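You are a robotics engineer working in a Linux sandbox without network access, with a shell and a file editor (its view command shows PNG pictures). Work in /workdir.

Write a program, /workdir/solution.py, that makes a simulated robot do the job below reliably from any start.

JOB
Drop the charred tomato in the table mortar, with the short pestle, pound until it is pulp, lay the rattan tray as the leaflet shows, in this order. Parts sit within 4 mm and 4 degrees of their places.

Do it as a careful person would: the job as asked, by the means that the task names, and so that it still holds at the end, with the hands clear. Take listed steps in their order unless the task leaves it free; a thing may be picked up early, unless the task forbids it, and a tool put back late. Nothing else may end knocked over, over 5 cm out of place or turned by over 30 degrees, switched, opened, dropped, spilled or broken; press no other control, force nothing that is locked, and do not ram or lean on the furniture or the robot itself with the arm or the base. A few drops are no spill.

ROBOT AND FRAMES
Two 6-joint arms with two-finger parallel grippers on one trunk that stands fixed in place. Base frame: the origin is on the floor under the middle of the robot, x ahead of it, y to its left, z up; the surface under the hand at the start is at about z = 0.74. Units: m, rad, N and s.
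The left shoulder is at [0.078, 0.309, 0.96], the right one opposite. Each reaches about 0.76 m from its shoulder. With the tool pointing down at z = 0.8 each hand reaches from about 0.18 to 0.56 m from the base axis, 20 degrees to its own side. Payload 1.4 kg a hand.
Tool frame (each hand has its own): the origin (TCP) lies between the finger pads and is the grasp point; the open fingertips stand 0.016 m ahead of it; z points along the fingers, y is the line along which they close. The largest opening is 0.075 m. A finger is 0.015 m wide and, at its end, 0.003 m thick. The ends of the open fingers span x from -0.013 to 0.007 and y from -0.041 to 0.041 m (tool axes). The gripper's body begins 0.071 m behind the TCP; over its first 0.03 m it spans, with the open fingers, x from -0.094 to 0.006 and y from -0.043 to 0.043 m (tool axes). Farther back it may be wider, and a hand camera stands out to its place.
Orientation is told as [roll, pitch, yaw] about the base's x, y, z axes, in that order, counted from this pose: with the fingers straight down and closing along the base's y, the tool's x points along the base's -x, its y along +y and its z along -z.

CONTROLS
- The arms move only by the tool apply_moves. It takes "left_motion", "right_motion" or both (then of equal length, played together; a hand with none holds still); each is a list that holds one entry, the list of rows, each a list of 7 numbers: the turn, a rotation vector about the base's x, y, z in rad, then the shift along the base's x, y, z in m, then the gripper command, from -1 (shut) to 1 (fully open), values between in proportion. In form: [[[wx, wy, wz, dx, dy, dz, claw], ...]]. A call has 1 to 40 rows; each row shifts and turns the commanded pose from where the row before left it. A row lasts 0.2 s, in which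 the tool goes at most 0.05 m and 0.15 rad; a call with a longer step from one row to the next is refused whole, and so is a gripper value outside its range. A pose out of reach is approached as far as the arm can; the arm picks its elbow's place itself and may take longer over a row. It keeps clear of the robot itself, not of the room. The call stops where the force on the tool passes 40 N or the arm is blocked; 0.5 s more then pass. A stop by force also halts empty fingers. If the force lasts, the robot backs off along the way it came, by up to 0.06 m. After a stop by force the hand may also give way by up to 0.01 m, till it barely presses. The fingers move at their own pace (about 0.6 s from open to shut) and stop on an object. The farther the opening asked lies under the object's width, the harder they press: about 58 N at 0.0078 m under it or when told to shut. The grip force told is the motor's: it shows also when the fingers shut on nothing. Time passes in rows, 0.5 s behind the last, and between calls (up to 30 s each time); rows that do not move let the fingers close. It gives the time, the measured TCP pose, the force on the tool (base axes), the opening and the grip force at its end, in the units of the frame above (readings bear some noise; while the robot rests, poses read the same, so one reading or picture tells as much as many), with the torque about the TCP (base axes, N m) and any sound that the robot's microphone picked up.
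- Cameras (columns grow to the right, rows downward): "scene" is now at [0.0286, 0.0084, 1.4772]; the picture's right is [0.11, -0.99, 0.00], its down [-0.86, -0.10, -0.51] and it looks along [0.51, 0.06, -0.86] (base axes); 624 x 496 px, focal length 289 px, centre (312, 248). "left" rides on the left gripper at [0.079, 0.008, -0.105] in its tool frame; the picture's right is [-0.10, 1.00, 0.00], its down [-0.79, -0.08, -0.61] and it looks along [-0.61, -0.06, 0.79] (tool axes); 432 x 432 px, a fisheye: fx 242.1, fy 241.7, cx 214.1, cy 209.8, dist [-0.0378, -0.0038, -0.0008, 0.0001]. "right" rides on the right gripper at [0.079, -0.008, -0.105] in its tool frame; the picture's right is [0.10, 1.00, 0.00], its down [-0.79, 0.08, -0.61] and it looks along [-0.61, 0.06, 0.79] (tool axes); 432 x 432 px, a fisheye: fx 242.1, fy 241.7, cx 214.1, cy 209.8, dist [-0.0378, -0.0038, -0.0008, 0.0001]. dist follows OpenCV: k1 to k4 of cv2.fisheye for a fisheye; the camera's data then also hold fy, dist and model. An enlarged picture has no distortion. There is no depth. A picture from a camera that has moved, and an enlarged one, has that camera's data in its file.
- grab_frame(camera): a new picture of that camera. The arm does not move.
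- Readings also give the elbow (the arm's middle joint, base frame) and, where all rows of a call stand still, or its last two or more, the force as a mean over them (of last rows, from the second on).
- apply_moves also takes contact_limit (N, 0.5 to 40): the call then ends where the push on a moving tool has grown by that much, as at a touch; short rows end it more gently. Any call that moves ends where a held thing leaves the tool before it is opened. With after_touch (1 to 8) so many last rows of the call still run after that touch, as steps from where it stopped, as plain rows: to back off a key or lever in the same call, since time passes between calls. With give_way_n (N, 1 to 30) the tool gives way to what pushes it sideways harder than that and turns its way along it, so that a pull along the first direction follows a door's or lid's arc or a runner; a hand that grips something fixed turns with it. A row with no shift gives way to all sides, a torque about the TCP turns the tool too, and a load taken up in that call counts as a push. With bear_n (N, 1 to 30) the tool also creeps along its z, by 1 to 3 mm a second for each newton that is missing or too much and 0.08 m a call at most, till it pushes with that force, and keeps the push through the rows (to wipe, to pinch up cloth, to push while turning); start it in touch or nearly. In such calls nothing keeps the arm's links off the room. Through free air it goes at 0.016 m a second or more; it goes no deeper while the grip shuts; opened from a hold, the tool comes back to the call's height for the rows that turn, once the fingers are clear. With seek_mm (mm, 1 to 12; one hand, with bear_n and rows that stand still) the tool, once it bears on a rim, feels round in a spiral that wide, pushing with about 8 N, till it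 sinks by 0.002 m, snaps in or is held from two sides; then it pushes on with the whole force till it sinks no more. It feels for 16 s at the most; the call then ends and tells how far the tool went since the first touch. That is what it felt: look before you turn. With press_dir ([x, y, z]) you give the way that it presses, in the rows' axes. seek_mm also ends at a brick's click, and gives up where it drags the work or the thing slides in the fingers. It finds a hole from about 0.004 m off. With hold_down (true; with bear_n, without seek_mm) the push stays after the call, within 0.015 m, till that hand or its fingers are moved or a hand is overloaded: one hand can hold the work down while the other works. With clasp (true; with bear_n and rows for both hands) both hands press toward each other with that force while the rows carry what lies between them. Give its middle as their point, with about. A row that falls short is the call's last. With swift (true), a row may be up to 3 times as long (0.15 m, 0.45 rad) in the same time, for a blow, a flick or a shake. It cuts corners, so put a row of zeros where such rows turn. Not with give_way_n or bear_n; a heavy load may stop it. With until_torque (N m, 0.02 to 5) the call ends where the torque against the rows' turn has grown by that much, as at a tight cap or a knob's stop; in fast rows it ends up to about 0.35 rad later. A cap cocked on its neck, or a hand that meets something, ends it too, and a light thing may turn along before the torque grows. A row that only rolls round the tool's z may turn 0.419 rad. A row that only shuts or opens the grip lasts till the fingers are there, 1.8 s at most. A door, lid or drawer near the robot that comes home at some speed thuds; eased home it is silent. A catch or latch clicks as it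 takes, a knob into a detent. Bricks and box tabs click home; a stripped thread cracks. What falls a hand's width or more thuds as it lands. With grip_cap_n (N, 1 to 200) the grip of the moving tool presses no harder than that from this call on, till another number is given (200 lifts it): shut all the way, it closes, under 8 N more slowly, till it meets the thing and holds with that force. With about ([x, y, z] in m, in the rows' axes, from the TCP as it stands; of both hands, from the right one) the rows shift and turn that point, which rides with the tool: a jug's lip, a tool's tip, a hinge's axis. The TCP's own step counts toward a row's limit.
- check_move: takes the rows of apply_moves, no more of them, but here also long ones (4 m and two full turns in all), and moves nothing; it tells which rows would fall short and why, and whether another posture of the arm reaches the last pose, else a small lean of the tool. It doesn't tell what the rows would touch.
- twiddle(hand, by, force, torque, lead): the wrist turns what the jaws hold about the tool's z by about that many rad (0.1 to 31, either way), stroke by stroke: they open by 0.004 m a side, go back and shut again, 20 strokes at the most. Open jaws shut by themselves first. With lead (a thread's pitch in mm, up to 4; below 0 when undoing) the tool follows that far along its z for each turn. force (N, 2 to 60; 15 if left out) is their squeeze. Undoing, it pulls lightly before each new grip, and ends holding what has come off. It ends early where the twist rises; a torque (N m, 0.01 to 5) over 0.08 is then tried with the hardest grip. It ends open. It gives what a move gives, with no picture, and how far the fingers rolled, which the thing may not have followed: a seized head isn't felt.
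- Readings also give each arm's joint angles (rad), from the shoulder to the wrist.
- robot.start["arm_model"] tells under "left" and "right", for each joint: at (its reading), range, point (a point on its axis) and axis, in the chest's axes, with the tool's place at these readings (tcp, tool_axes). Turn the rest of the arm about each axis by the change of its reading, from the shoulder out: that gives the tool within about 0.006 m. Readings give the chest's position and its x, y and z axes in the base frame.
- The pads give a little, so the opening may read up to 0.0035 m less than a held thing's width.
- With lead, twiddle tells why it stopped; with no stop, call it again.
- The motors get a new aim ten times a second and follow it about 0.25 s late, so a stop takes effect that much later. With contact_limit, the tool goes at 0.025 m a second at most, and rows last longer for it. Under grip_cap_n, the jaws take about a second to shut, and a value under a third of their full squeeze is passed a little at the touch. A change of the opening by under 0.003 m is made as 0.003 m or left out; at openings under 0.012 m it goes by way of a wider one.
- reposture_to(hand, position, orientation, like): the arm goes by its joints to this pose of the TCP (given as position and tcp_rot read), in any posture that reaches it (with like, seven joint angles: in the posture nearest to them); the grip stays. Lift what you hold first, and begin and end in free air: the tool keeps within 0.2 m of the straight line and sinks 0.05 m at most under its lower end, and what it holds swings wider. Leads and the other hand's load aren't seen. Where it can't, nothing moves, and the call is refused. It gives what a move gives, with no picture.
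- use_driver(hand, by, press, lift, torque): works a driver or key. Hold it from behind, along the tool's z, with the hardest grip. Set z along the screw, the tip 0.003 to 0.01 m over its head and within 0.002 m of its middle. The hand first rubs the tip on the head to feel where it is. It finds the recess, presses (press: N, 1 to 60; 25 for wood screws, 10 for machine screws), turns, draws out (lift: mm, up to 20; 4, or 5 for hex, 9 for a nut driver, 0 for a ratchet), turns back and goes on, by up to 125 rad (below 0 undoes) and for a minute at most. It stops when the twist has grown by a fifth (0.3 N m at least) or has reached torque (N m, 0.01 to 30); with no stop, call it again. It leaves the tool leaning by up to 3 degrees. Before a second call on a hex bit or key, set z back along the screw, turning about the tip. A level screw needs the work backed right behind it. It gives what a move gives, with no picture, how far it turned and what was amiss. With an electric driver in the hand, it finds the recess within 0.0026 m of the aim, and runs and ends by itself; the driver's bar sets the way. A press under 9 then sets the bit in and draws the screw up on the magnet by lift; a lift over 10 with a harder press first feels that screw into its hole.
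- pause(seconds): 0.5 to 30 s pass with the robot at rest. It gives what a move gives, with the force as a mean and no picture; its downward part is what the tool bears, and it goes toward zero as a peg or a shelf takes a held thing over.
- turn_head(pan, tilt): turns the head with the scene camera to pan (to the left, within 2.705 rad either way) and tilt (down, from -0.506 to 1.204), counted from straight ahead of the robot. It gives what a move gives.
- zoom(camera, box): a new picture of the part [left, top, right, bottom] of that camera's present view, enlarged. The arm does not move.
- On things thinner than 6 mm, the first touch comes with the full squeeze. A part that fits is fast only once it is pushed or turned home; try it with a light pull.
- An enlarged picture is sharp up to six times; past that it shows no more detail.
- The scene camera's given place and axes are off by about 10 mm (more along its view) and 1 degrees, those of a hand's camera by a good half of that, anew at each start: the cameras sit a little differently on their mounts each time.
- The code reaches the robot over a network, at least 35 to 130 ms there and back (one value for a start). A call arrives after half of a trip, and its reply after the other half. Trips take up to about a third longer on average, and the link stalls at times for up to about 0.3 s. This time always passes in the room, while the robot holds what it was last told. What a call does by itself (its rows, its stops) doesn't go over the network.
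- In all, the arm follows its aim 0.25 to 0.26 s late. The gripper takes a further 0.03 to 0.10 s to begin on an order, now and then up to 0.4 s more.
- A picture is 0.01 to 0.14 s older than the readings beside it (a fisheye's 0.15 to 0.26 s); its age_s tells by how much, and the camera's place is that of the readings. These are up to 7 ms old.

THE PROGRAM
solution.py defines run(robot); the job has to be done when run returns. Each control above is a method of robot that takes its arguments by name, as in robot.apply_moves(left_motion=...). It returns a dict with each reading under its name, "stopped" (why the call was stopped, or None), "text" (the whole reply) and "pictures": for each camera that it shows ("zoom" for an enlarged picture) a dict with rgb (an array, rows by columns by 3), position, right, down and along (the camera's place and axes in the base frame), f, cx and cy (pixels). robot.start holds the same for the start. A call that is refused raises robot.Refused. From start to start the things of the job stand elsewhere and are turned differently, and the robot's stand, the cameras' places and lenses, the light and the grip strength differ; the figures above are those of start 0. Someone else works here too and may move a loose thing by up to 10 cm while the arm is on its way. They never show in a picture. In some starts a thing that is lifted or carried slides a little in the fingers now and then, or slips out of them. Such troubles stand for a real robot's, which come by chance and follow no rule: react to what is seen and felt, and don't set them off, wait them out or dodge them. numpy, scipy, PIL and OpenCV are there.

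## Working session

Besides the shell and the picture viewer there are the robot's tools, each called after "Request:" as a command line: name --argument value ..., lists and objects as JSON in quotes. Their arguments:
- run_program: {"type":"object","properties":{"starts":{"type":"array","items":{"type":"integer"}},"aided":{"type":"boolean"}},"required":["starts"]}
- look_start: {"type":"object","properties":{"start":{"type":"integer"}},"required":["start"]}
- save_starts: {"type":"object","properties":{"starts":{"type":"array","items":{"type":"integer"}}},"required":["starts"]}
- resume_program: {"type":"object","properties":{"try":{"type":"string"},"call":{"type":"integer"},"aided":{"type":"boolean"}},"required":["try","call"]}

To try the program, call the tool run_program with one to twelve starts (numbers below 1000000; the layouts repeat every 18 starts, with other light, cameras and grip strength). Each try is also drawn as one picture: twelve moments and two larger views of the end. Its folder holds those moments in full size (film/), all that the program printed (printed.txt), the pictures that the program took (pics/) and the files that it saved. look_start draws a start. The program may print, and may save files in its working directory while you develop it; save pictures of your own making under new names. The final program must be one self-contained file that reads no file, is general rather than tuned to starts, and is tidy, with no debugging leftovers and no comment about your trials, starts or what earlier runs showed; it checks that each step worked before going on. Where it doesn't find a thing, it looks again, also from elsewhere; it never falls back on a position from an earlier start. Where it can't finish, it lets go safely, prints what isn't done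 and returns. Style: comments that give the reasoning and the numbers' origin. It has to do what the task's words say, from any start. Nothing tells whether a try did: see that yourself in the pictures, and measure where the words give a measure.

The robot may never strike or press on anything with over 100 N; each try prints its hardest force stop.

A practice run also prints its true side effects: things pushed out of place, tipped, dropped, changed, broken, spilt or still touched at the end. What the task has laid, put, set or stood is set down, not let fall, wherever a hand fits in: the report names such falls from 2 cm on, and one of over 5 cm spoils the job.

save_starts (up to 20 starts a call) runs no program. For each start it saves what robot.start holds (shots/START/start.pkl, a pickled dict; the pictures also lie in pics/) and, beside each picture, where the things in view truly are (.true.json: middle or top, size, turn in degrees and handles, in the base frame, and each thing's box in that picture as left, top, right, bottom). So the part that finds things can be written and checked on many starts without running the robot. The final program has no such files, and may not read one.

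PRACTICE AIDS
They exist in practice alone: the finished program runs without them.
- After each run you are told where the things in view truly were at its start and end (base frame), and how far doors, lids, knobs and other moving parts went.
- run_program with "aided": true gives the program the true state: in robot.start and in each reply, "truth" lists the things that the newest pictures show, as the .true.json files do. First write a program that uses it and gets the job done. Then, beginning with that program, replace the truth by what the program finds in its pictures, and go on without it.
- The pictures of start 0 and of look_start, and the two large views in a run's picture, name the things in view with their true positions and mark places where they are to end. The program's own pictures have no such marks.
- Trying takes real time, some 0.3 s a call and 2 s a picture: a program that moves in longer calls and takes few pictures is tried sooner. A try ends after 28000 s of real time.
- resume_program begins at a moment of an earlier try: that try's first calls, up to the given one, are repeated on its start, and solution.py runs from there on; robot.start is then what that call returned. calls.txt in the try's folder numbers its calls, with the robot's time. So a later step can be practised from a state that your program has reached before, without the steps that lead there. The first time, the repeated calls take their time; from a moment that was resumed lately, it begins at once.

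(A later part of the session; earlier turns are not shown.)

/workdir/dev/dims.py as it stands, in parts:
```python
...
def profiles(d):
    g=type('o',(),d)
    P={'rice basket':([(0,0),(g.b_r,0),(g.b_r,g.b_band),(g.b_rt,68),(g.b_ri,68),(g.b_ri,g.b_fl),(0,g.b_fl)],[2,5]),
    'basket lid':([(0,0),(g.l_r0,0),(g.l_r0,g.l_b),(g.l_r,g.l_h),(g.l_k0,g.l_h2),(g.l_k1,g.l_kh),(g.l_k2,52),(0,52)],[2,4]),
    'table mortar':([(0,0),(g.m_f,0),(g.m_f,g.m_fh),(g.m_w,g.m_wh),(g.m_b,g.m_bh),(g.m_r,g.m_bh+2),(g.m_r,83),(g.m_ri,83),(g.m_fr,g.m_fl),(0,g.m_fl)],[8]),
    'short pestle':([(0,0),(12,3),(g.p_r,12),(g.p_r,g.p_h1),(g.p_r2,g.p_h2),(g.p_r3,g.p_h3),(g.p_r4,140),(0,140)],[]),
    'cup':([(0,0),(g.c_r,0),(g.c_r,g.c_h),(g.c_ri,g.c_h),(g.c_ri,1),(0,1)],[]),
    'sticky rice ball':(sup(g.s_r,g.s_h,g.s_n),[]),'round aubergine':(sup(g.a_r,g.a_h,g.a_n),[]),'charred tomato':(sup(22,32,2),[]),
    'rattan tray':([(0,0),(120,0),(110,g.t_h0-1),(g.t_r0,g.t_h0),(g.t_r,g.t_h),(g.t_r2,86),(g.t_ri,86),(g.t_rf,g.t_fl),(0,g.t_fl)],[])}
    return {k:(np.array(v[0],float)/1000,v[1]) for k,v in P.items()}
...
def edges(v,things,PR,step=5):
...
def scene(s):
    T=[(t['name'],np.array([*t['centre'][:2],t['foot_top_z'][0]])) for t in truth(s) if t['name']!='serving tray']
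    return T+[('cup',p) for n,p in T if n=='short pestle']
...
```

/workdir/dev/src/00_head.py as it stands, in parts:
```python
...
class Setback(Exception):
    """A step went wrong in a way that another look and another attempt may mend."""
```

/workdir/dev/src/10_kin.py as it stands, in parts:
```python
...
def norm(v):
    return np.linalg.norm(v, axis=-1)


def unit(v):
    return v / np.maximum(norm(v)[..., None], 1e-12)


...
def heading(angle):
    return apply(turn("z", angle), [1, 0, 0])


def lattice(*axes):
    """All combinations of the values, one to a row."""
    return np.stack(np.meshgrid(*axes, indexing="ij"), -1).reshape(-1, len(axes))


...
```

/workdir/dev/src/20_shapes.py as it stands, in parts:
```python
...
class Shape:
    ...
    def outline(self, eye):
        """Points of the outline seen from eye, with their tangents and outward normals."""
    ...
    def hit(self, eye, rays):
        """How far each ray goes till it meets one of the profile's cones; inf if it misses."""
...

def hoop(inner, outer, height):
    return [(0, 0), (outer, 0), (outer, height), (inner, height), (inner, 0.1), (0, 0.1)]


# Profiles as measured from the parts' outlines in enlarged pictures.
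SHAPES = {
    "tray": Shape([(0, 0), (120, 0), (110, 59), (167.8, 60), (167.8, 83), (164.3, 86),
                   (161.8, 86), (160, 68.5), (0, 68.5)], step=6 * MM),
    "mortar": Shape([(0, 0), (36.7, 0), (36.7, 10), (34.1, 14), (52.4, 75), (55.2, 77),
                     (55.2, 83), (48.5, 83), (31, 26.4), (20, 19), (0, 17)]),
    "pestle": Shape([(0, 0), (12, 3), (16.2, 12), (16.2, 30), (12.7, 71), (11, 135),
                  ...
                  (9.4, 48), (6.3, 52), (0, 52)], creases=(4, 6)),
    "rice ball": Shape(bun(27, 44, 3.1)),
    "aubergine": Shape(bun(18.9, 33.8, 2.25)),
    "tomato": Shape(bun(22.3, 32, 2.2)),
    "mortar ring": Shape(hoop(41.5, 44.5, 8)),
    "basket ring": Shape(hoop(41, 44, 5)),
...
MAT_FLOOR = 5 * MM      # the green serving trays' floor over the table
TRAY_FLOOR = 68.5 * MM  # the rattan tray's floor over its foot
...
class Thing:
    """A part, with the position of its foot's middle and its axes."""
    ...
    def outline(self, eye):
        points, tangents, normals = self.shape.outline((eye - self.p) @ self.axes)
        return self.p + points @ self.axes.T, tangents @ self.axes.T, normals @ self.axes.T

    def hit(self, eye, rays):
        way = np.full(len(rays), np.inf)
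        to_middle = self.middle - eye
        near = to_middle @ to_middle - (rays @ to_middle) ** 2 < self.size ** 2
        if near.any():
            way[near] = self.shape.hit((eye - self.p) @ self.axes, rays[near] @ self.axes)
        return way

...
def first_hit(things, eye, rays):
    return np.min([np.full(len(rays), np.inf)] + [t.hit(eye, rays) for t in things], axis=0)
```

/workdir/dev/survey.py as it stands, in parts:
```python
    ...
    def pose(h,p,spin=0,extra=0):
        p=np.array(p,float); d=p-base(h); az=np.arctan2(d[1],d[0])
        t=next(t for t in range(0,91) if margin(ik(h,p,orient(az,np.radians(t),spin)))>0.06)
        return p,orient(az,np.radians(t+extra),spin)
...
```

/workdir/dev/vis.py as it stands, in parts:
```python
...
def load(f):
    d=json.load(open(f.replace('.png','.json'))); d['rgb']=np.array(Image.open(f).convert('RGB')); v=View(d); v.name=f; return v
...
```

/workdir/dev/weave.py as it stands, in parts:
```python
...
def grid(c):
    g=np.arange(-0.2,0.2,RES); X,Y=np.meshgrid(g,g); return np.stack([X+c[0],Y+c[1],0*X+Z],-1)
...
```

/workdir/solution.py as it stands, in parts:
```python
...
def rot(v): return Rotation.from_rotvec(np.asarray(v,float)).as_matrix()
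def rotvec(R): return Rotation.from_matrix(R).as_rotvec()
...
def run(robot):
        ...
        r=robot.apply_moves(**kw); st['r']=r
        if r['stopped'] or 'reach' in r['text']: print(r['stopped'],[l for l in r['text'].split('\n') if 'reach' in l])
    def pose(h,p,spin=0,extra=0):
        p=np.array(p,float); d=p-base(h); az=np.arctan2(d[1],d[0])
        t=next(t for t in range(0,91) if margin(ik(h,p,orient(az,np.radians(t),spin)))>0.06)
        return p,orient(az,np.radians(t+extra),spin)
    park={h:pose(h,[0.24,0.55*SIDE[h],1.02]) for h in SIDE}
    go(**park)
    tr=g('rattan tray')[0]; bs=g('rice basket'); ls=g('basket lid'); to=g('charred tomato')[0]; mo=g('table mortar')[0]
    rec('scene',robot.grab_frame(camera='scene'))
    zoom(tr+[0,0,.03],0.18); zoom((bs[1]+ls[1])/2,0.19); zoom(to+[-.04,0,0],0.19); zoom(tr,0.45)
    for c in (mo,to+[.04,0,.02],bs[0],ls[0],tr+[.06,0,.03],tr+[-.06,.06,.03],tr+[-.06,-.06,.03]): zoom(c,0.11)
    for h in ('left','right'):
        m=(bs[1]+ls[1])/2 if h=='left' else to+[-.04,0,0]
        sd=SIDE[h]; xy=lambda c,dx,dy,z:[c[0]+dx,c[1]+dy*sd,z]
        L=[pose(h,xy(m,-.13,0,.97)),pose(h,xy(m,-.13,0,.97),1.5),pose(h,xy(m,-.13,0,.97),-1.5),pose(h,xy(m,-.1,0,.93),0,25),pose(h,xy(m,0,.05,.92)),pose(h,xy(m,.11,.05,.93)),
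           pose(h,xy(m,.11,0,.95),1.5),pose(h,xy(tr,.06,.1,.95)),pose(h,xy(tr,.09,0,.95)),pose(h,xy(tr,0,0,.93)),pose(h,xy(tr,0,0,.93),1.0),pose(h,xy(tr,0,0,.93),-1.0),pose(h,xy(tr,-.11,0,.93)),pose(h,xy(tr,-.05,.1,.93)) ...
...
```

View /tmp/a.png

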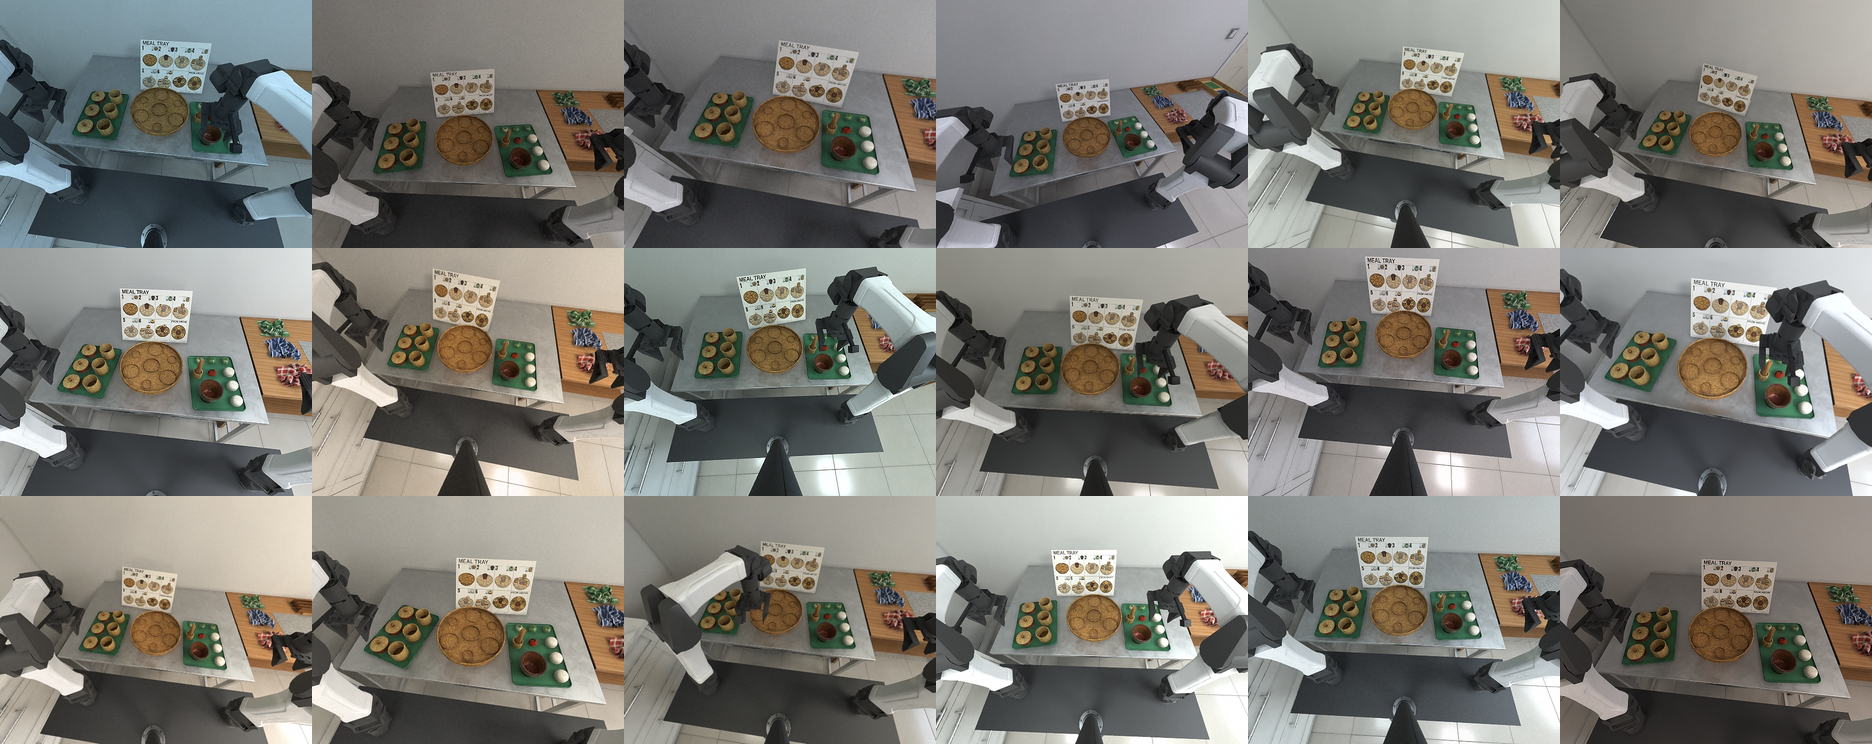

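```bash
cd /workdir/dev/src
cat > 30_view.py <<'EOF'
# ---------------------------------------------------------------------------------------------
# Pictures
# ---------------------------------------------------------------------------------------------

def tones(rgb):
    """Log brightness, log red/green and log green/blue: shade changes only the first."""
    level = np.log(cv2.GaussianBlur(rgb.astype(np.float32), (0, 0), 0.7) + 10)
    return np.dstack([level.mean(2), -np.diff(level, axis=2)])


def colour_cast(rgb):
    """A camera's cast.  Walls, floor, table and robot are grey, so it is the commonest hue."""
    hues = tones(rgb)[rgb.max(2) > 40][:, 1:]
    cast = np.median(hues, axis=0)
    for width in (0.2, 0.1, 0.05):
        cast = np.average(hues, axis=0, weights=(norm(hues - cast) < width) + 1e-9)
    return np.r_[0, cast].astype(np.float32)


def sample(image, pixels):
    """The image between its pixels.  OpenCV takes the places as a table of limited width."""
    flat = pixels.reshape(-1, 2).astype(np.float32)
    table = np.pad(flat, ((0, 512 - len(flat) % 512), (0, 0))).reshape(-1, 512, 2)
    values = cv2.remap(image, table, None, cv2.INTER_LINEAR, borderMode=cv2.BORDER_REPLICATE)
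    channels = image.shape[2:]
    return values.reshape(-1, *channels)[:len(flat)].reshape(pixels.shape[:-1] + channels)


class View:
    """A picture with its camera's lens, position p and axes."""

    def __init__(self, picture, cast):
        self.rgb = picture["rgb"].astype(np.float32)
        self.tones = tones(self.rgb) - cast
        self.p = np.array(picture["position"], float)
        self.axes = rot(rotvec(np.column_stack([picture[k] for k in ("right", "down", "along")])))
        self.focal = np.array([picture["f"], picture.get("fy", picture["f"])])
        self.centre = np.array([picture["cx"], picture["cy"]]) - 0.5  # given from a pixel's edge
        self.fisheye = picture.get("dist")
        # The part of the picture that shows the room: no border, no black corners, no gripper.
        self.open = np.zeros(self.rgb.shape[:2], np.uint8)
        self.open[5:-5, 5:-5] = 1
        if self.fisheye is not None:
            rows, columns = np.indices(self.open.shape)
            self.open[norm((np.dstack([columns, rows]) - self.centre) / self.focal) > 0.93] = 0

    def bend(self, angle):
        return angle * np.polyval([*self.fisheye[::-1], 1], angle * angle)

    def project(self, points):
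        q = (points - self.p) @ self.axes
        if self.fisheye is None:
            return q[..., :2] / np.maximum(q[..., 2:], 1e-3) * self.focal + self.centre
        angle = np.minimum(np.arctan2(norm(q[..., :2]), q[..., 2]), 1.7)
        return unit(q[..., :2]) * self.bend(angle)[..., None] * self.focal + self.centre

    def rays(self, pixels):
        m = (pixels - self.centre) / self.focal
        if self.fisheye is not None:
            angle = bent = norm(m)
            for _ in range(6):
                angle = angle + bent - self.bend(angle)
            m = unit(m) * np.tan(np.clip(angle, 0, 1.5))[..., None]
        return unit(np.insert(m, 2, 1, axis=-1)) @ self.axes.T

    def on_level(self, pixels, z):
        rays = self.rays(pixels)
        return self.p + rays * (z - self.p[2]) / np.minimum(rays[..., 2:], -1e-3)

    def shows(self, pixels):
        return sample(self.open, pixels) > 0

    def slopes(self, points):
        """How the pixels move with the points: one 2 x 3 matrix each."""
        shifted = self.project(points[:, None] + 1e-5 * np.eye(3))
        return (shifted - self.project(points)[:, None]).transpose(0, 2, 1) / 1e-5


EOF
cd ..
cat > build.py <<'EOF'
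import glob,sys
def source(): return ''.join(open(f).read() for f in sorted(glob.glob('/workdir/dev/src/*.py'))).rstrip()+'\n'
if __name__=='__main__':
    s=source(); open('/workdir/dev/sol.py','w').write(s)
    if len(sys.argv)>1:
        for f in sys.argv[1:]:
            if f!='final': s+='\n\n'+open(f).read()
        open('/workdir/solution.py','w').write(s)
EOF
cat > tools.py <<'EOF'
import sys,os,json,glob,pickle,time
sys.path.insert(0,'/workdir/dev')
import build; open('/workdir/dev/sol.py','w').write(build.source())
import sol
from sol import *
from PIL import Image
np.set_printoptions(precision=2,suppress=True,linewidth=200)
KIND={'charred tomato':'tomato','table mortar':'mortar','short pestle':'pestle','rattan tray':'tray','rice basket':'basket','sticky rice ball':'rice ball','basket lid':'lid','round aubergine':'aubergine'}
def pic(f):
    d=json.load(open(f.replace('.png','.json'))); d['rgb']=np.array(Image.open(f).convert('RGB')); return d
def true_things(T):
    if isinstance(T,int): T=json.load(open(f'/workdir/shots/{T%18}/pics/000_scene.true.json'))['things']
    L=[Thing(KIND[t['name']],[*t['centre'][:2],t['foot_top_z'][0]]) for t in T if t['name'] in KIND]
    return L+[Thing('cup',t.p) for t in L if t.kind=='pestle']
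def mont(ims,cols,out='/tmp/a.png'):
    h=max(i.shape[0] for i in ims); w=max(i.shape[1] for i in ims); W=np.zeros((h*((len(ims)+cols-1)//cols),w*min(cols,len(ims)),3),np.uint8)
    for k,i in enumerate(ims): W[h*(k//cols):h*(k//cols)+i.shape[0],w*(k%cols):w*(k%cols)+i.shape[1]]=i if i.ndim==3 else i[...,None]
    Image.fromarray(W).save(out)
def draw(v,pts,scale=1.,img=None,col=(0,255,255),r=0):
    if img is None: img=cv2.resize(v.rgb.astype(np.uint8),None,fx=scale,fy=scale,interpolation=cv2.INTER_CUBIC)
    for u in np.round((np.asarray(pts)+0.5)*scale-0.5).astype(int):
        if abs(u).max()<9999: cv2.circle(img,tuple(int(x) for x in u),r,col,-1)
    return img
EOF
cat > col.py <<'EOF'
from tools import *
poses=pickle.load(open('poses2.pkl','rb')); H=pickle.load(open('hand.pkl','rb'))
for s in (0,3,14):
    T=true_things(s); d=f'../runs/004_start{s}/pics/'
    cast={c:colour_cast(pic(d+f'000_{c}.png')['rgb']) for c in ('scene','left','right')}; print(s,cast)
    L=[('scene',d+f'00{i}_zoom.png',*poses[d+f'00{i}_zoom.png'][:2]) for i in (3,4,5)]+[(h,f,p,R) for ss,h,f,_,_,p,R,n in H if ss==s and 'zoom' not in f]
    acc={}
    for c,f,p,R in L:
        v=View(pic(f),cast[c]); v.p,v.axes=p,R
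        px=lattice(np.arange(6,v.rgb.shape[1]-6,3.),np.arange(6,490 if c=='scene' else 160,3.)); px=px[v.shows(px)]; r=v.rays(px); h=np.array([t.hit(v.p,r) for t in T]); k=h.argmin(0); ok=np.isfinite(h.min(0))
        tn=sample(v.tones,px)
        for i,t in enumerate(T): acc.setdefault((t.kind,c),[]).append(tn[ok&(k==i)])
        acc.setdefault(('mat',c),[]).append(tn[~ok&(tn[:,1]<-0.3)])
    for k in sorted(acc):
        a=np.vstack(acc[k])
        if len(a)>150 and (k[1]=='scene' or (k[1]=='left')==(k[0] in('lid','basket'))): print('  ',k[0][:6],k[1][0],*[np.percentile(a[:,j],[15,50,85]) for j in (1,2)],np.round(np.median(a[:,0]),1))
EOF
python col.py
```

```text
0 {'scene': array([ 0.  , -0.18, -0.08], dtype=float32), 'left': array([0.  , 0.04, 0.05], dtype=float32), 'right': array([0.  , 0.06, 0.05], dtype=float32)}
   auberg r [-0.31 -0.23 -0.12] [0.24 0.33 0.49] 4.4
   auberg s [-0.33 -0.21 -0.11] [0.26 0.34 0.52] 4.4
   basket l [0.15 0.21 0.32] [0.33 0.42 0.48] 4.1
   basket s [0.17 0.21 0.26] [0.4  0.45 0.52] 4.4
   cup r [0.09 0.16 0.2 ] [0.34 0.4  0.46] 4.3
   cup s [0.12 0.17 0.21] [0.37 0.42 0.48] 4.3
   lid l [0.16 0.18 0.24] [0.34 0.39 0.43] 4.6
   lid s [0.17 0.19 0.37] [0.27 0.41 0.46] 4.6
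   mat r [-0.52 -0.49 -0.42] [0.23 0.26 0.27] 4.2
   mat s [-0.53 -0.49 -0.45] [0.25 0.27 0.3 ] 4.2
   mortar r [0.33 0.42 0.58] [0.13 0.31 0.45] 3.8
   mortar s [0.12 0.41 0.48] [0.12 0.3  0.43] 3.9
   pestle r [0.26 0.3  0.33] [0.36 0.44 0.48] 4.2
   pestle s [0.27 0.31 0.34] [0.38 0.45 0.48] 4.3
   rice b r [-0.02  0.01  0.02] [0.05 0.06 0.1 ] 5.1
   rice b s [-0.01  0.02  0.03] [0.06 0.08 0.13] 5.2
   tomato r [0.24 0.82 1.05] [0.22 0.32 0.43] 3.8
   tomato s [0.28 0.84 1.07] [0.22 0.31 0.44] 4.0
   tray r [0.26 0.29 0.32] [0.41 0.46 0.5 ] 4.4
   tray s [0.28 0.3  0.33] [0.43 0.47 0.51] 4.5
3 {'scene': array([ 0.  , -0.02, -0.02], dtype=float32), 'left': array([ 0.  , -0.01, -0.01], dtype=float32), 'right': array([0.  , 0.02, 0.01], dtype=float32)}
   auberg r [-0.29 -0.21 -0.1 ] [0.23 0.32 0.51] 4.6
   auberg s [-0.3  -0.21 -0.1 ] [0.24 0.35 0.53] 4.7
   basket l [0.16 0.21 0.33] [0.35 0.42 0.48] 4.3
   basket s [0.16 0.2  0.25] [0.4  0.45 0.52] 4.7
   cup r [0.1  0.16 0.2 ] [0.35 0.4  0.47] 4.5
   cup s [0.1  0.17 0.21] [0.36 0.41 0.47] 4.4
   lid l [0.15 0.17 0.28] [0.32 0.38 0.42] 4.8
   lid s [0.16 0.18 0.36] [0.3  0.41 0.45] 4.8
   mat r [-0.53 -0.48 -0.41] [0.22 0.26 0.28] 4.4
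   mat s [-0.51 -0.47 -0.41] [0.25 0.27 0.3 ] 4.4
   mortar r [0.34 0.42 0.55] [0.13 0.31 0.44] 4.0
   mortar s [0.28 0.41 0.51] [0.12 0.3  0.42] 4.1
   pestle r [0.26 0.3  0.34] [0.37 0.44 0.49] 4.4
   pestle s [0.27 0.31 0.34] [0.37 0.45 0.48] 4.5
   rice b r [-0.02  0.01  0.02] [0.04 0.07 0.12] 5.4
   rice b s [-0.02  0.02  0.03] [0.03 0.08 0.14] 5.5
   tomato r [0.33 0.84 1.07] [0.23 0.33 0.43] 4.1
   tomato s [0.32 0.81 1.08] [0.23 0.31 0.45] 4.3
   tray r [0.26 0.29 0.32] [0.39 0.44 0.5 ] 4.6
   tray s [0.26 0.3  0.33] [0.44 0.48 0.52] 4.7
14 {'scene': array([ 0.  , -0.02, -0.  ], dtype=float32), 'left': array([0.  , 0.  , 0.01], dtype=float32), 'right': array([ 0., -0.,  0.], dtype=float32)}
   auberg r [-0.32 -0.24 -0.12] [0.22 0.33 0.49] 4.7
   auberg s [-0.34 -0.23 -0.12] [0.25 0.36 0.54] 4.7
   basket l [0.15 0.21 0.35] [0.35 0.43 0.5 ] 4.2
   basket s [0.16 0.19 0.27] [0.38 0.44 0.53] 4.7
   cup r [0.07 0.15 0.18] [0.35 0.4  0.45] 4.6
   cup s [0.09 0.15 0.19] [0.36 0.42 0.48] 4.5
   lid l [0.15 0.17 0.29] [0.32 0.39 0.43] 4.8
   lid s [0.15 0.18 0.39] [0.27 0.39 0.46] 4.9
   mat r [-0.55 -0.52 -0.44] [0.22 0.25 0.27] 4.5
   mat s [-0.52 -0.48 -0.43] [0.25 0.27 0.3 ] 4.4
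   mortar r [0.35 0.42 0.58] [0.13 0.32 0.46] 4.1
   mortar s [0.2  0.41 0.51] [0.11 0.3  0.43] 4.1
   pestle r [0.25 0.3  0.32] [0.38 0.43 0.46] 4.4
   pestle s [0.27 0.31 0.34] [0.38 0.44 0.47] 4.5
   rice b r [-0.02  0.01  0.01] [0.02 0.05 0.1 ] 5.4
   rice b s [-0.03  0.02  0.02] [0.04 0.07 0.13] 5.4
   tomato r [0.29 0.86 1.06] [0.22 0.32 0.41] 4.1
   tomato s [0.29 0.85 1.09] [0.23 0.31 0.46] 4.3
   tray r [0.26 0.29 0.32] [0.42 0.46 0.5 ] 4.6
   tray s [0.26 0.29 0.33] [0.43 0.47 0.53] 4.7
```

```bash
cd /workdir/dev/src
python - <<'EOF'
s=open('20_shapes.py').read()
a=s.index('def hoop'); b=s.index('# Profiles as measured'); s=s[:a]+s[b:]
a=s.index('    "mortar ring"'); b=s.index('}\nTABLE'); s=s[:a]+s[b:]
s=s.replace('''}
TABLE = ''','''}
# Lowest and highest (log red/green, log green/blue) of each material, the camera's cast taken
# off: what most of its pixels have, widened a little for colour thrown on it by its neighbours.
HUES = {
    "tray": ((0.18, 0.3), (0.42, 0.62)),
    "mortar": ((0.2, 0.0), (1.0, 0.55)),
    "pestle": ((0.22, 0.28), (0.42, 0.56)),
    "cup": ((0.03, 0.28), (0.28, 0.56)),
    "basket": ((0.08, 0.28), (0.27, 0.62)),
    "lid": ((0.08, 0.03), (0.7, 0.56)),
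    "rice ball": ((-0.12, -0.02), (0.13, 0.24)),
    "aubergine": ((-0.38, 0.14), (-0.02, 0.75)),
    "tomato": ((0.2, 0.05), (1.6, 0.65)),
    "mat": ((-0.75, 0.13), (-0.34, 0.38)),
}
TABLE = ''')
open('20_shapes.py','w').write(s)
s=open('30_view.py').read()
s=s.replace('''def sample(image''','''def hue_gap(tone, kind):
    """How far the tones lie outside the material's hues."""
    low, high = np.float32(HUES[kind])
    return norm(tone[..., 1:] - tone[..., 1:].clip(low, high))


def sample(image''')
open('30_view.py','w').write(s)
EOF
cat > 40_fit.py <<'EOF'
# ---------------------------------------------------------------------------------------------
# Fitting outlines and the weave
# ---------------------------------------------------------------------------------------------

EDGE_WEIGHTS = np.float32([0.7, 2.5, 1.5])  # hue counts most, since shadows have edges too


def doubt(across, up, lean=1e-5, yaw=1e-5):
    """Standard deviations of a pose, in the base's axes."""
    return np.array([across, across, up, lean, lean, yaw])


KNOWN = doubt(0.8 * MM, 0.5 * MM)  # a part as the scene camera has measured it
STANDING = doubt(0.02, 0.3 * MM)   # upright on a known floor, anywhere near
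LOOSE = doubt(0.02, 0.01, 0.15)    # it may also lean or sit high


def visible_outline(view, thing, others=()):
    """The outline's points that nothing hides, their pixels, and the normals in the picture."""
    points, tangents, outward = thing.outline(view.p)
    pixels = view.project(points)
    normals = unit(view.project(points + 1e-5 * tangents) - pixels)[:, ::-1] * [-1, 1]
    normals *= np.sign(((view.project(points + 1e-5 * outward) - pixels) * normals).sum(1))[:, None]
    seen = view.shows(pixels)
    blockers = [thing] + [t for t in others if t is not thing]
    way = first_hit(blockers, view.p, view.rays((pixels + 1.5 * normals)[seen]))
    seen[seen] = way > norm(points[seen] - view.p) - 6 * MM
    return points[seen], pixels[seen], normals[seen]


def find_edges(view, kind, pixels, normals, reach):
    """The offset along each normal to the material's edge, and whether there is one."""
    steps = np.arange(-reach - 2, reach + 2.01, 0.5)
    sideways = np.arange(-2, 3)[:, None, None] * normals[:, ::-1] * [-1, 1]
    places = (pixels + sideways)[:, :, None] + normals[:, None] * steps[:, None]
    tone, rgb = sample(view.tones, places).mean(0), sample(view.rgb, places).mean(0)
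    steps = steps[4:-4]
    inside, outside = (tone[:, :-8] + tone[:, 2:-6]) / 2, (tone[:, 8:] + tone[:, 6:-2]) / 2
    strength = norm((inside - outside) * EDGE_WEIGHTS)
    strength /= 1 + (hue_gap(tone[:, :-8], kind) / 0.2) ** 2
    best = (strength * np.exp(-0.5 * (steps / reach) ** 2)).argmax(1)
    # Logarithms would drag a blurred edge to its dark side, so it is centred on plain values.
    weight = norm(rgb[:, 2:-6] - rgb[:, 6:-2]) ** 3 * (abs(steps - steps[best, None]) < 1.6)
    offsets = (weight * steps).sum(1) / (weight.sum(1) + 1e-9)
    return offsets, strength[np.arange(len(best)), best] > 0.1


def support(view, thing, others=()):
    """The share of the thing's visible outline that the picture bears out."""
    points, pixels, normals = visible_outline(view, thing, others)
    if len(points) < 10:
        return 0.0
    # The tomato is no true solid of revolution: its radius varies by 2.5 mm either way.
    slack = (3 if thing.kind == "tomato" else 0.4) * MM
    allowed = 0.7 + slack * view.focal[0] / norm(thing.middle - view.p)
    offsets, found = find_edges(view, thing.kind, pixels, normals, np.ceil(allowed + 2))
    return np.mean(found & (abs(offsets) < allowed))


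def cover(view, thing, others=()):
    """The share of the thing's visible surface that has its material's hue."""
    points = thing.p + thing.shape.skin(150) @ thing.axes.T
    points += 0.15 * (thing.middle - points)
    pixels, rays = view.project(points), unit(points - view.p)
    hidden = first_hit([t for t in others if t is not thing], view.p, rays)
    seen = view.shows(pixels) & (thing.hit(view.p, rays) < hidden)
    matching = hue_gap(sample(view.tones, pixels[seen]), thing.kind) == 0
    return matching.sum() / max(seen.sum(), 10)


def fit(views, doubts, others=(), reaches=(6, 3, 2), camera=None, marks=None):
    """Shifts things, and the camera if wanted, till the outlines lie on the pictures' edges.

    views share one camera pose.  doubts maps each thing to how well its pose is known.  others
    only hide.  camera is (pivot, doubt).  marks are (points, pixels) known in the first view.
    Returns the covariance of the camera's shift and turn about the pivot.
    """
    pivot, camera_doubt = camera or (views[0].p, doubt(1e-6, 1e-6, 1e-6, 1e-6))
    prior = np.concatenate([camera_doubt, *doubts.values()]) ** -2.0
    total, information = np.zeros(len(prior)), np.diag(prior)

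    def equations(pull, points, k=None, thing=None):
        rows = np.zeros((len(points), len(prior)))
        rows[:, :6] = -np.hstack([pull, np.cross(points - pivot, pull)])
        if thing is not None:
            rows[:, 6 * k:6 * k + 6] = np.hstack([pull, np.cross(points - thing.middle, pull)])
        return rows

    for reach in reaches:
        rows, gaps, weights = [], [], []
        for view in views:
            for k, thing in enumerate(doubts, 1):
                points, pixels, normals = visible_outline(view, thing, {*doubts, *others})
                if len(points) == 0:
                    continue
                offsets, found = find_edges(view, thing.kind, pixels, normals, reach)
                pull = (normals[:, None] @ view.slopes(points))[:, 0]
                rows.append(equations(pull, points, k, thing))
                gaps.append(offsets)
                # Points nearer together than 5 pixels share their errors.
                spacing = thing.shape.step * view.focal[0] / norm(points - view.p)
                weights.append(found * np.minimum(1, spacing / 5))
        if marks is not None:
            points, pixels = marks
            rows.append(equations(views[0].slopes(points).reshape(-1, 3), points.repeat(2, 0)))
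            gaps.append((pixels - views[0].project(points)).ravel())
            weights.append(np.full(pixels.size, 2.0))
        if not rows:
            break
        rows, gaps, weights = np.vstack(rows), np.concatenate(gaps), np.concatenate(weights)
        step = np.zeros(len(prior))
        # Edges that disagree with the rest lose their weight by and by.
        for scale in np.array([4, 1, 0.5, 0.3, 0.3, 0.3]) * reach:
            weighted = rows.T * (weights / 0.5 ** 2 / (1 + ((gaps - rows @ step) / scale) ** 2))
            information = weighted @ rows + np.diag(prior)
            step = np.linalg.solve(information, weighted @ gaps - prior * total)
        total += step
        for view in views:
            view.p = pivot + step[:3] + rot(step[3:6]) @ (view.p - pivot)
            view.axes = rot(step[3:6]) @ view.axes
        for thing, change in zip(doubts, step[6:].reshape(-1, 6)):
            thing.p = thing.middle + change[:3] + rot(change[3:]) @ (thing.p - thing.middle)
            thing.axes = rot(change[3:]) @ thing.axes
    return np.linalg.inv(information)[:6, :6]


def likely_places(view, kind, feet, others=(), axes=np.eye(3), count=6):
    """Of the candidate foot positions, those where colour and edges best suggest such a thing."""
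    shape = SHAPES[kind]
    matching = (hue_gap(view.tones, kind) == 0) * view.open
    feet = feet[view.shows(view.project(feet + axes[:, 2] * shape.height / 2))]
    skin = shape.skin(12)
    skin = (skin + 0.25 * (UP * shape.height / 2 - skin)) @ axes.T
    colour = sample(matching, view.project(feet[:, None] + skin)).mean(1)
    feet, colour = feet[colour > 0.4], colour[colour > 0.4]
    for other in others:
        apart = other.distance(feet[:, None] + skin).min(1) > -MM
        feet, colour = feet[apart], colour[apart]
    smooth = cv2.GaussianBlur(view.tones * EDGE_WEIGHTS, (0, 0), 1.5)
    score = np.zeros(len(feet))
    # An outline hardly changes within 6 cm, so one serves for all candidates in such a cell.
    cells = np.floor(feet[:, :2] / 0.06) @ [1, 1000]
    for cell in np.unique(cells):
        group = np.flatnonzero(cells == cell)
        thing = Thing(kind, feet[group].mean(0), axes)
        points, _, normals = visible_outline(view, thing)
        every = len(points) // 50 + 1
        pixels, normals = view.project(feet[group, None] + points[::every] - thing.p), normals[::every]
        contrast = norm(sample(smooth, pixels - 2 * normals) - sample(smooth, pixels + 2 * normals))
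        score[group] = np.minimum(contrast, 0.5).sum(1) / max(len(normals), 20) * colour[group]
    places = []
    while len(places) < count and score.max(initial=0) > 0:
        places.append(feet[score.argmax()])
        score[norm(feet - places[-1]) < 0.6 * shape.radius] = 0
    return places


def detect(view, kind, feet, others=(), pose_doubt=STANDING, axes=np.eye(3), count=6):
    """The thing of this kind that the picture shows best near any of the feet, or None."""
    best, best_score = None, 0.6
    for place in likely_places(view, kind, feet, others, axes, count):
        thing = Thing(kind, place, axes)
        fit([view], {thing: pose_doubt}, others)
        score = min(support(view, thing, others), cover(view, thing, others) + 0.1)
        if score > best_score:
            best, best_score = thing, score
    return best


class Weave:
    """The rattan tray's floor seen from above: a pattern in which a camera can place itself."""
    GRAIN, PATCH, HALF = 0.7 * MM, 13, 290  # a pixel; half a patch and half the map in pixels

    def __init__(self, view, tray):
        across = np.arange(-self.HALF, self.HALF) * self.GRAIN
        self.floor = (tray.p + lattice(across, across, [TRAY_FLOOR])).reshape(len(across), -1, 3)
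        self.pattern = self.flatten(view)
        spots = lattice(*[np.arange(-200, 201, 20)] * 2)
        self.spots = spots[norm(spots) * self.GRAIN < 0.145] + self.HALF

    def flatten(self, view):
        """The floor as a map.  Only fine detail is kept, which light and shadow leave alone."""
        grey = np.log(sample(view.rgb[..., :2].mean(2), view.project(self.floor)) + 10)
        return cv2.GaussianBlur(grey, (0, 0), 0.9) - cv2.GaussianBlur(grey, (0, 0), 4)

    def marks(self, view, things, reach):
        """Points of the floor and their pixels, looked for within reach; None if too few."""
        reach, half = int(reach / self.GRAIN), self.PATCH
        corners = self.spots[:, None] + lattice([-half, half], [-half, half])
        corners = self.floor[corners[..., 0], corners[..., 1]].reshape(-1, 3)
        way = first_hit(things, view.p, unit(corners - view.p))
        seen = view.shows(view.project(corners)) & (way > norm(corners - view.p) - 0.01)
        spots = self.spots[seen.reshape(-1, 4).all(1)]
        if len(spots) < 10:
            return None
        pattern, pairs = self.flatten(view), []

        def window(image, spot, size):
            return image[spot[0] - size:spot[0] + size + 1, spot[1] - size:spot[1] + size + 1]

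        for spot in spots:
            match = cv2.matchTemplate(window(pattern, spot, half + reach),
                                      window(self.pattern, spot, half), cv2.TM_CCOEFF_NORMED)
            i, j = np.unravel_index(match.argmax(), match.shape)
            if match[i, j] > 0.55 and 0 < min(i, j) and max(i, j) < 2 * reach:
                peak = [k + (a - c) / (2 * (a - 2 * b + c) - 1e-9) for k, (a, b, c) in
                        ((i, match[i - 1:i + 2, j]), (j, match[i, j - 1:j + 2]))]
                point = self.floor[tuple(spot)]
                pairs.append((point, point + np.r_[np.subtract(peak, reach), 0] * self.GRAIN))
        if len(pairs) < 10:
            return None
        points, found = np.array(pairs).transpose(1, 0, 2)
        # The weave nearly repeats, so only matches that agree on one plane are kept.
        agree = cv2.findHomography(points[:, :2], found[:, :2], cv2.RANSAC, MM)[1][:, 0] > 0
        return (points[agree], view.project(found[agree])) if agree.sum() >= 10 else None


EOF
cat > 50_table.py <<'EOF'
# ---------------------------------------------------------------------------------------------
# The table as the scene camera sees it
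# ---------------------------------------------------------------------------------------------

# The tray's outer rings, three of each, as measured in its picture: distance from the middle,
# first direction, and the radius of the ring's top.
RINGS = {"basket": (0.113, 0.0, 0.0425), "aubergine": (0.118, np.pi / 3, 0.0235)}
# What there is to find.  Tall things come first, so that what they hide is allowed for.
STOCK = {"mortar": 1, "cup": 1, "pestle": 1, "basket": 3, "lid": 3, "rice ball": 3,
         "tomato": 1, "aubergine": 3}


class Table:
    def __init__(self, robot):
        self.robot = robot
        self.cast = colour_cast(robot.start["pictures"]["scene"]["rgb"])
        self.camera = View(robot.start["pictures"]["scene"], self.cast)
        self.things, self.mats = [], []
        self.tray = self.tray_yaw = self.weave = None

    def all(self, kind):
        return [t for t in self.things if t.kind == kind]

    def picture(self, middle=None, radius=None):
        """The whole view, or an enlargement of a ball round middle, with the fitted camera pose."""
        if middle is None:
            picture = self.robot.grab_frame(camera="scene")["pictures"]["scene"]
        else:
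            half = radius * self.camera.focal[0] / ((middle - self.camera.p) @ self.camera.axes[:, 2])
            limit = np.array(self.camera.open.shape[::-1]) - half
            centre = self.camera.project(middle).clip(half, limit)
            box = np.r_[centre - half, centre + half].tolist()
            picture = self.robot.zoom(camera="scene", box=box)["pictures"]["zoom"]
        view = View(picture, self.cast)
        view.p, view.axes = self.camera.p, self.camera.axes
        return view

    def rings(self, kind, yaw=None):
        distance, first, _ = RINGS[kind]
        angles = (self.tray_yaw if yaw is None else yaw) + first + np.arange(3) * 2 * np.pi / 3
        return self.tray.p + UP * TRAY_FLOOR + distance * heading(angles)

    def inside_mats(self, points):
        """How far within a mat's edge the points lie."""
        return np.max([np.full(points.shape[:-1], -1.0)]
                      + [depth_within(mat, points) for mat in self.mats], axis=0)

    def ground(self, points):
        """The points dropped onto the table, a mat or the tray."""
        z = TABLE + MAT_FLOOR * (self.inside_mats(points) > 0)
        on_tray = norm(points[..., :2] - self.tray.p[:2]) < self.tray.shape.radius - 0.012
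        return np.insert(points[..., :2], 2, np.where(on_tray, TABLE + TRAY_FLOOR, z), axis=-1)

    def find_tray(self):
        """Finds the tray in the whole view and fits it in an enlarged one, which is returned."""
        for _ in range(3):
            whole = self.picture()
            feet = lattice(np.arange(0.2, 0.8, 0.008), np.arange(-0.4, 0.4, 0.008), [TABLE])
            tray = detect(whole, "tray", feet, pose_doubt=doubt(0.03, 0.03, 0.02))
            if tray is not None:
                break
        else:
            raise Setback("the rattan tray is not to be seen")
        view = self.picture(tray.p + UP * TRAY_FLOOR, 0.18)
        fit([view], {tray: doubt(0.03, 0.03, 0.02)}, reaches=(8, 4, 2))
        # The tray stands level on the table, so any lean or height is the camera's own error.
        for seen in (self.camera, whole, view):
            seen.p = [*tray.p[:2], TABLE] + (seen.p - tray.p) @ tray.axes
            seen.axes = tray.axes.T @ seen.axes
        self.tray = Thing("tray", [*tray.p[:2], TABLE])
        green = (hue_gap(whole.tones, "mat") == 0).astype(np.uint8)
        green = cv2.morphologyEx(green, cv2.MORPH_CLOSE, np.ones((3, 3), np.uint8))
        self.mats = []
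        for contour in cv2.findContours(green, cv2.RETR_EXTERNAL, cv2.CHAIN_APPROX_NONE)[0]:
            edge = whole.on_level(contour[:, 0], TABLE + 1.5 * MAT_FLOOR)
            box = cv2.minAreaRect(edge[:, :2].astype(np.float32))
            if min(box[1]) > 0.18 and norm(box[0] - tray.p[:2]) < 0.55:
                self.mats.append(cv2.convexHull(cv2.boxPoints(box))[:, 0].astype(float))
        return view

    def read_tray(self, view):
        """Takes the weave, and the tray's turn from its rings, which are redder than the floor."""
        def redness(yaw):
            circle = heading(np.linspace(0, 2 * np.pi, 60, endpoint=False))
            points = [self.rings(kind, yaw)[:, None] + ring[2] * circle + 3 * MM * UP
                      for kind, ring in RINGS.items()]
            return sample(red, view.project(np.array(points))).mean()

        red = cv2.GaussianBlur(view.tones[..., 1].clip(0.25, 0.45), (0, 0), 1.5)
        rough = max(np.radians(np.arange(-60, 60)), key=redness)
        self.tray_yaw = max(rough + np.radians(np.arange(-1, 1, 0.1)), key=redness)
        self.weave = Weave(view, self.tray)

    def feet(self, view, kind):
        """Where in this view a thing of this kind could stand, on a 4 mm grid."""
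        feet = self.tray.p + lattice(np.arange(-0.35, 0.3, 0.004), np.arange(-0.7, 0.7, 0.004), [0])
        return self.ground(feet[view.shows(view.project(feet + 0.03 * UP))])

    def search(self, views):
        for kind, count in STOCK.items():
            for view in views:
                while len(self.all(kind)) < count:
                    thing = detect(view, kind, self.feet(view, kind), self.things)
                    if thing is None:
                        break
                    self.things.append(thing)

    def survey(self):
        tray_view = self.find_tray()
        views = [self.picture(np.r_[mat.mean(0), TABLE + 0.03], 0.19) for mat in self.mats]
        views.append(tray_view)
        self.things = [self.tray]
        self.search(views)
        # Parts of known size at both ends of the table tell the camera's tilt better still.
        fit(views, {t: STANDING for t in self.things if t.kind != "tomato"}, reaches=(2, 2),
            camera=(self.tray.p, doubt(1e-6, 0.005, 0.01)))
        self.camera.p, self.camera.axes = tray_view.p, tray_view.axes
        self.read_tray(tray_view)
        return views


def depth_within(polygon, points):
    """How far the points lie inside a convex polygon whose corners run anticlockwise."""
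    inward = unit(np.roll(polygon, -1, 0) - polygon)[:, ::-1] * [-1, 1]
    return (points[..., :2] @ inward.T - (polygon * inward).sum(1)).min(-1)


EOF
cd ..
cat > t1.py <<'EOF'
from tools import *
class Fake:
    def __init__(s,d): s.d=d; s.start={'pictures':{'scene':pic(d+'000_scene.png')}}
    def grab_frame(s,camera): return {'pictures':{'scene':pic(s.d+'002_scene.png')}}
    def zoom(s,camera,box):
        c=s.start['pictures']['scene']; u=((box[0]+box[2])/2-c['cx'])/c['f']
        return {'pictures':{'zoom':min((pic(s.d+f'00{i}_zoom.png') for i in (3,4,5)),key=lambda p:abs((312-p['cx'])/p['f']-u))}}
ims=[]
for s in (0,3,14):
    t0=time.time(); T=Table(Fake(f'../runs/004_start{s}/pics/')); V=T.survey(); tr=true_things(s); print(s,time.time()-t0,np.degrees(T.tray_yaw),len(T.things),len(T.mats))
    A=np.array([t.p for t in T.things]); B=np.array([min((x.p for x in tr if x.kind==t.kind),key=lambda p:norm(p-t.p)) for t in T.things])
    a=(A-A.mean(0))@[1,1j,0]; b=(B-B.mean(0))@[1,1j,0]; r=(b*a.conj()).sum()/(abs(a)**2).sum(); print('scale',abs(r),'rot',np.degrees(np.angle(r))); e=(a*r/abs(r)-b)*1000
    print(' | '.join(f"{t.kind[:4]} {x.real:.1f},{x.imag:.1f} s{max(support(v,t,T.things) for v in V):.2f} c{max(cover(v,t,T.things) for v in V):.2f}" for t,x in zip(T.things,e)))
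    if s!=3:
      for v in V:
        im=draw(v,np.vstack([visible_outline(v,t,T.things)[1] for t in T.things]))
        c=heading(np.linspace(0,6.28,50))
        for k in RINGS: draw(v,v.project((T.rings(k)[:,None]+RINGS[k][2]*c+.005*UP).reshape(-1,3)),img=im)
        for m in T.mats: draw(v,v.project(np.insert(m,2,.7475,1)),img=im,r=3)
        ims.append(im)
mont(ims,3)
EOF
python t1.py
```

```text
0 4.509714126586914 -0.40000000000000013 17 2
scale 0.9974935687594338 rot -0.05811991050361261
tray -0.2,-0.5 s0.99 c1.00 | mort 0.7,-1.0 s0.84 c0.87 | cup -0.2,-1.0 s1.00 c1.00 | pest 0.6,-1.2 s0.87 c0.99 | bask 0.0,0.9 s0.82 c0.87 | bask 0.5,0.6 s0.81 c0.93 | bask 0.8,1.3 s0.81 c0.95 | lid -0.8,1.4 s0.85 c0.97 | lid -0.2,1.2 s0.78 c0.95 | lid 0.2,1.9 s0.74 c0.94 | rice 0.1,-0.4 s1.00 c1.00 | rice 0.1,-0.6 s1.00 c1.00 | rice 0.2,-0.8 s1.00 c1.00 | toma -2.4,-0.7 s1.00 c0.96 | aube -0.3,-0.2 s0.87 c1.00 | aube 0.6,-0.2 s0.85 c0.83 | aube 0.3,-0.6 s0.77 c1.00
3 4.578189134597778 -2.6000000000000005 17 2
scale 0.9968295601548909 rot -0.6389610090025288
tray -1.0,-1.4 s1.00 c0.99 | mort 0.8,-2.2 s0.90 c0.91 | cup 0.1,-0.9 s1.00 c0.98 | pest 0.6,-1.3 s0.85 c0.97 | bask 0.2,1.6 s0.88 c0.93 | bask 0.1,1.5 s0.83 c0.89 | bask 1.2,1.6 s0.82 c0.96 | lid -0.4,2.3 s0.84 c0.96 | lid 0.4,2.1 s0.82 c0.91 | lid -0.5,1.1 s0.81 c0.97 | rice -0.4,-0.6 s1.00 c1.00 | rice 0.4,-0.9 s1.00 c1.00 | rice 0.2,-1.1 s1.00 c1.00 | toma -1.7,-0.1 s1.00 c0.95 | aube -0.3,-1.0 s0.87 c0.99 | aube 0.1,-0.6 s0.79 c0.99 | aube 0.3,-0.3 s0.80 c0.90
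14 4.146637201309204 -4.9 16 2
scale 0.9966464389056815 rot -0.049131067730058965
tray -1.2,-1.2 s1.00 c1.00 | mort -0.1,-1.5 s0.85 c0.89 | cup 0.3,-0.8 s1.00 c1.00 | pest 1.0,-1.2 s0.88 c0.99 | bask -0.3,1.2 s0.83 c0.89 | bask 0.0,1.3 s0.85 c0.93 | bask 1.5,1.5 s0.76 c0.95 | lid -0.9,1.4 s0.86 c0.95 | lid 0.3,1.5 s0.83 c0.92 | lid 0.5,2.4 s0.77 c0.91 | rice 0.3,-1.3 s1.00 c1.00 | rice 0.0,-0.4 s1.00 c1.00 | rice 0.5,-1.2 s1.00 c1.00 | toma -2.1,-0.0 s1.00 c0.96 | aube 0.4,-1.0 s0.84 c0.98 | aube -0.1,-0.8 s0.80 c0.81
```

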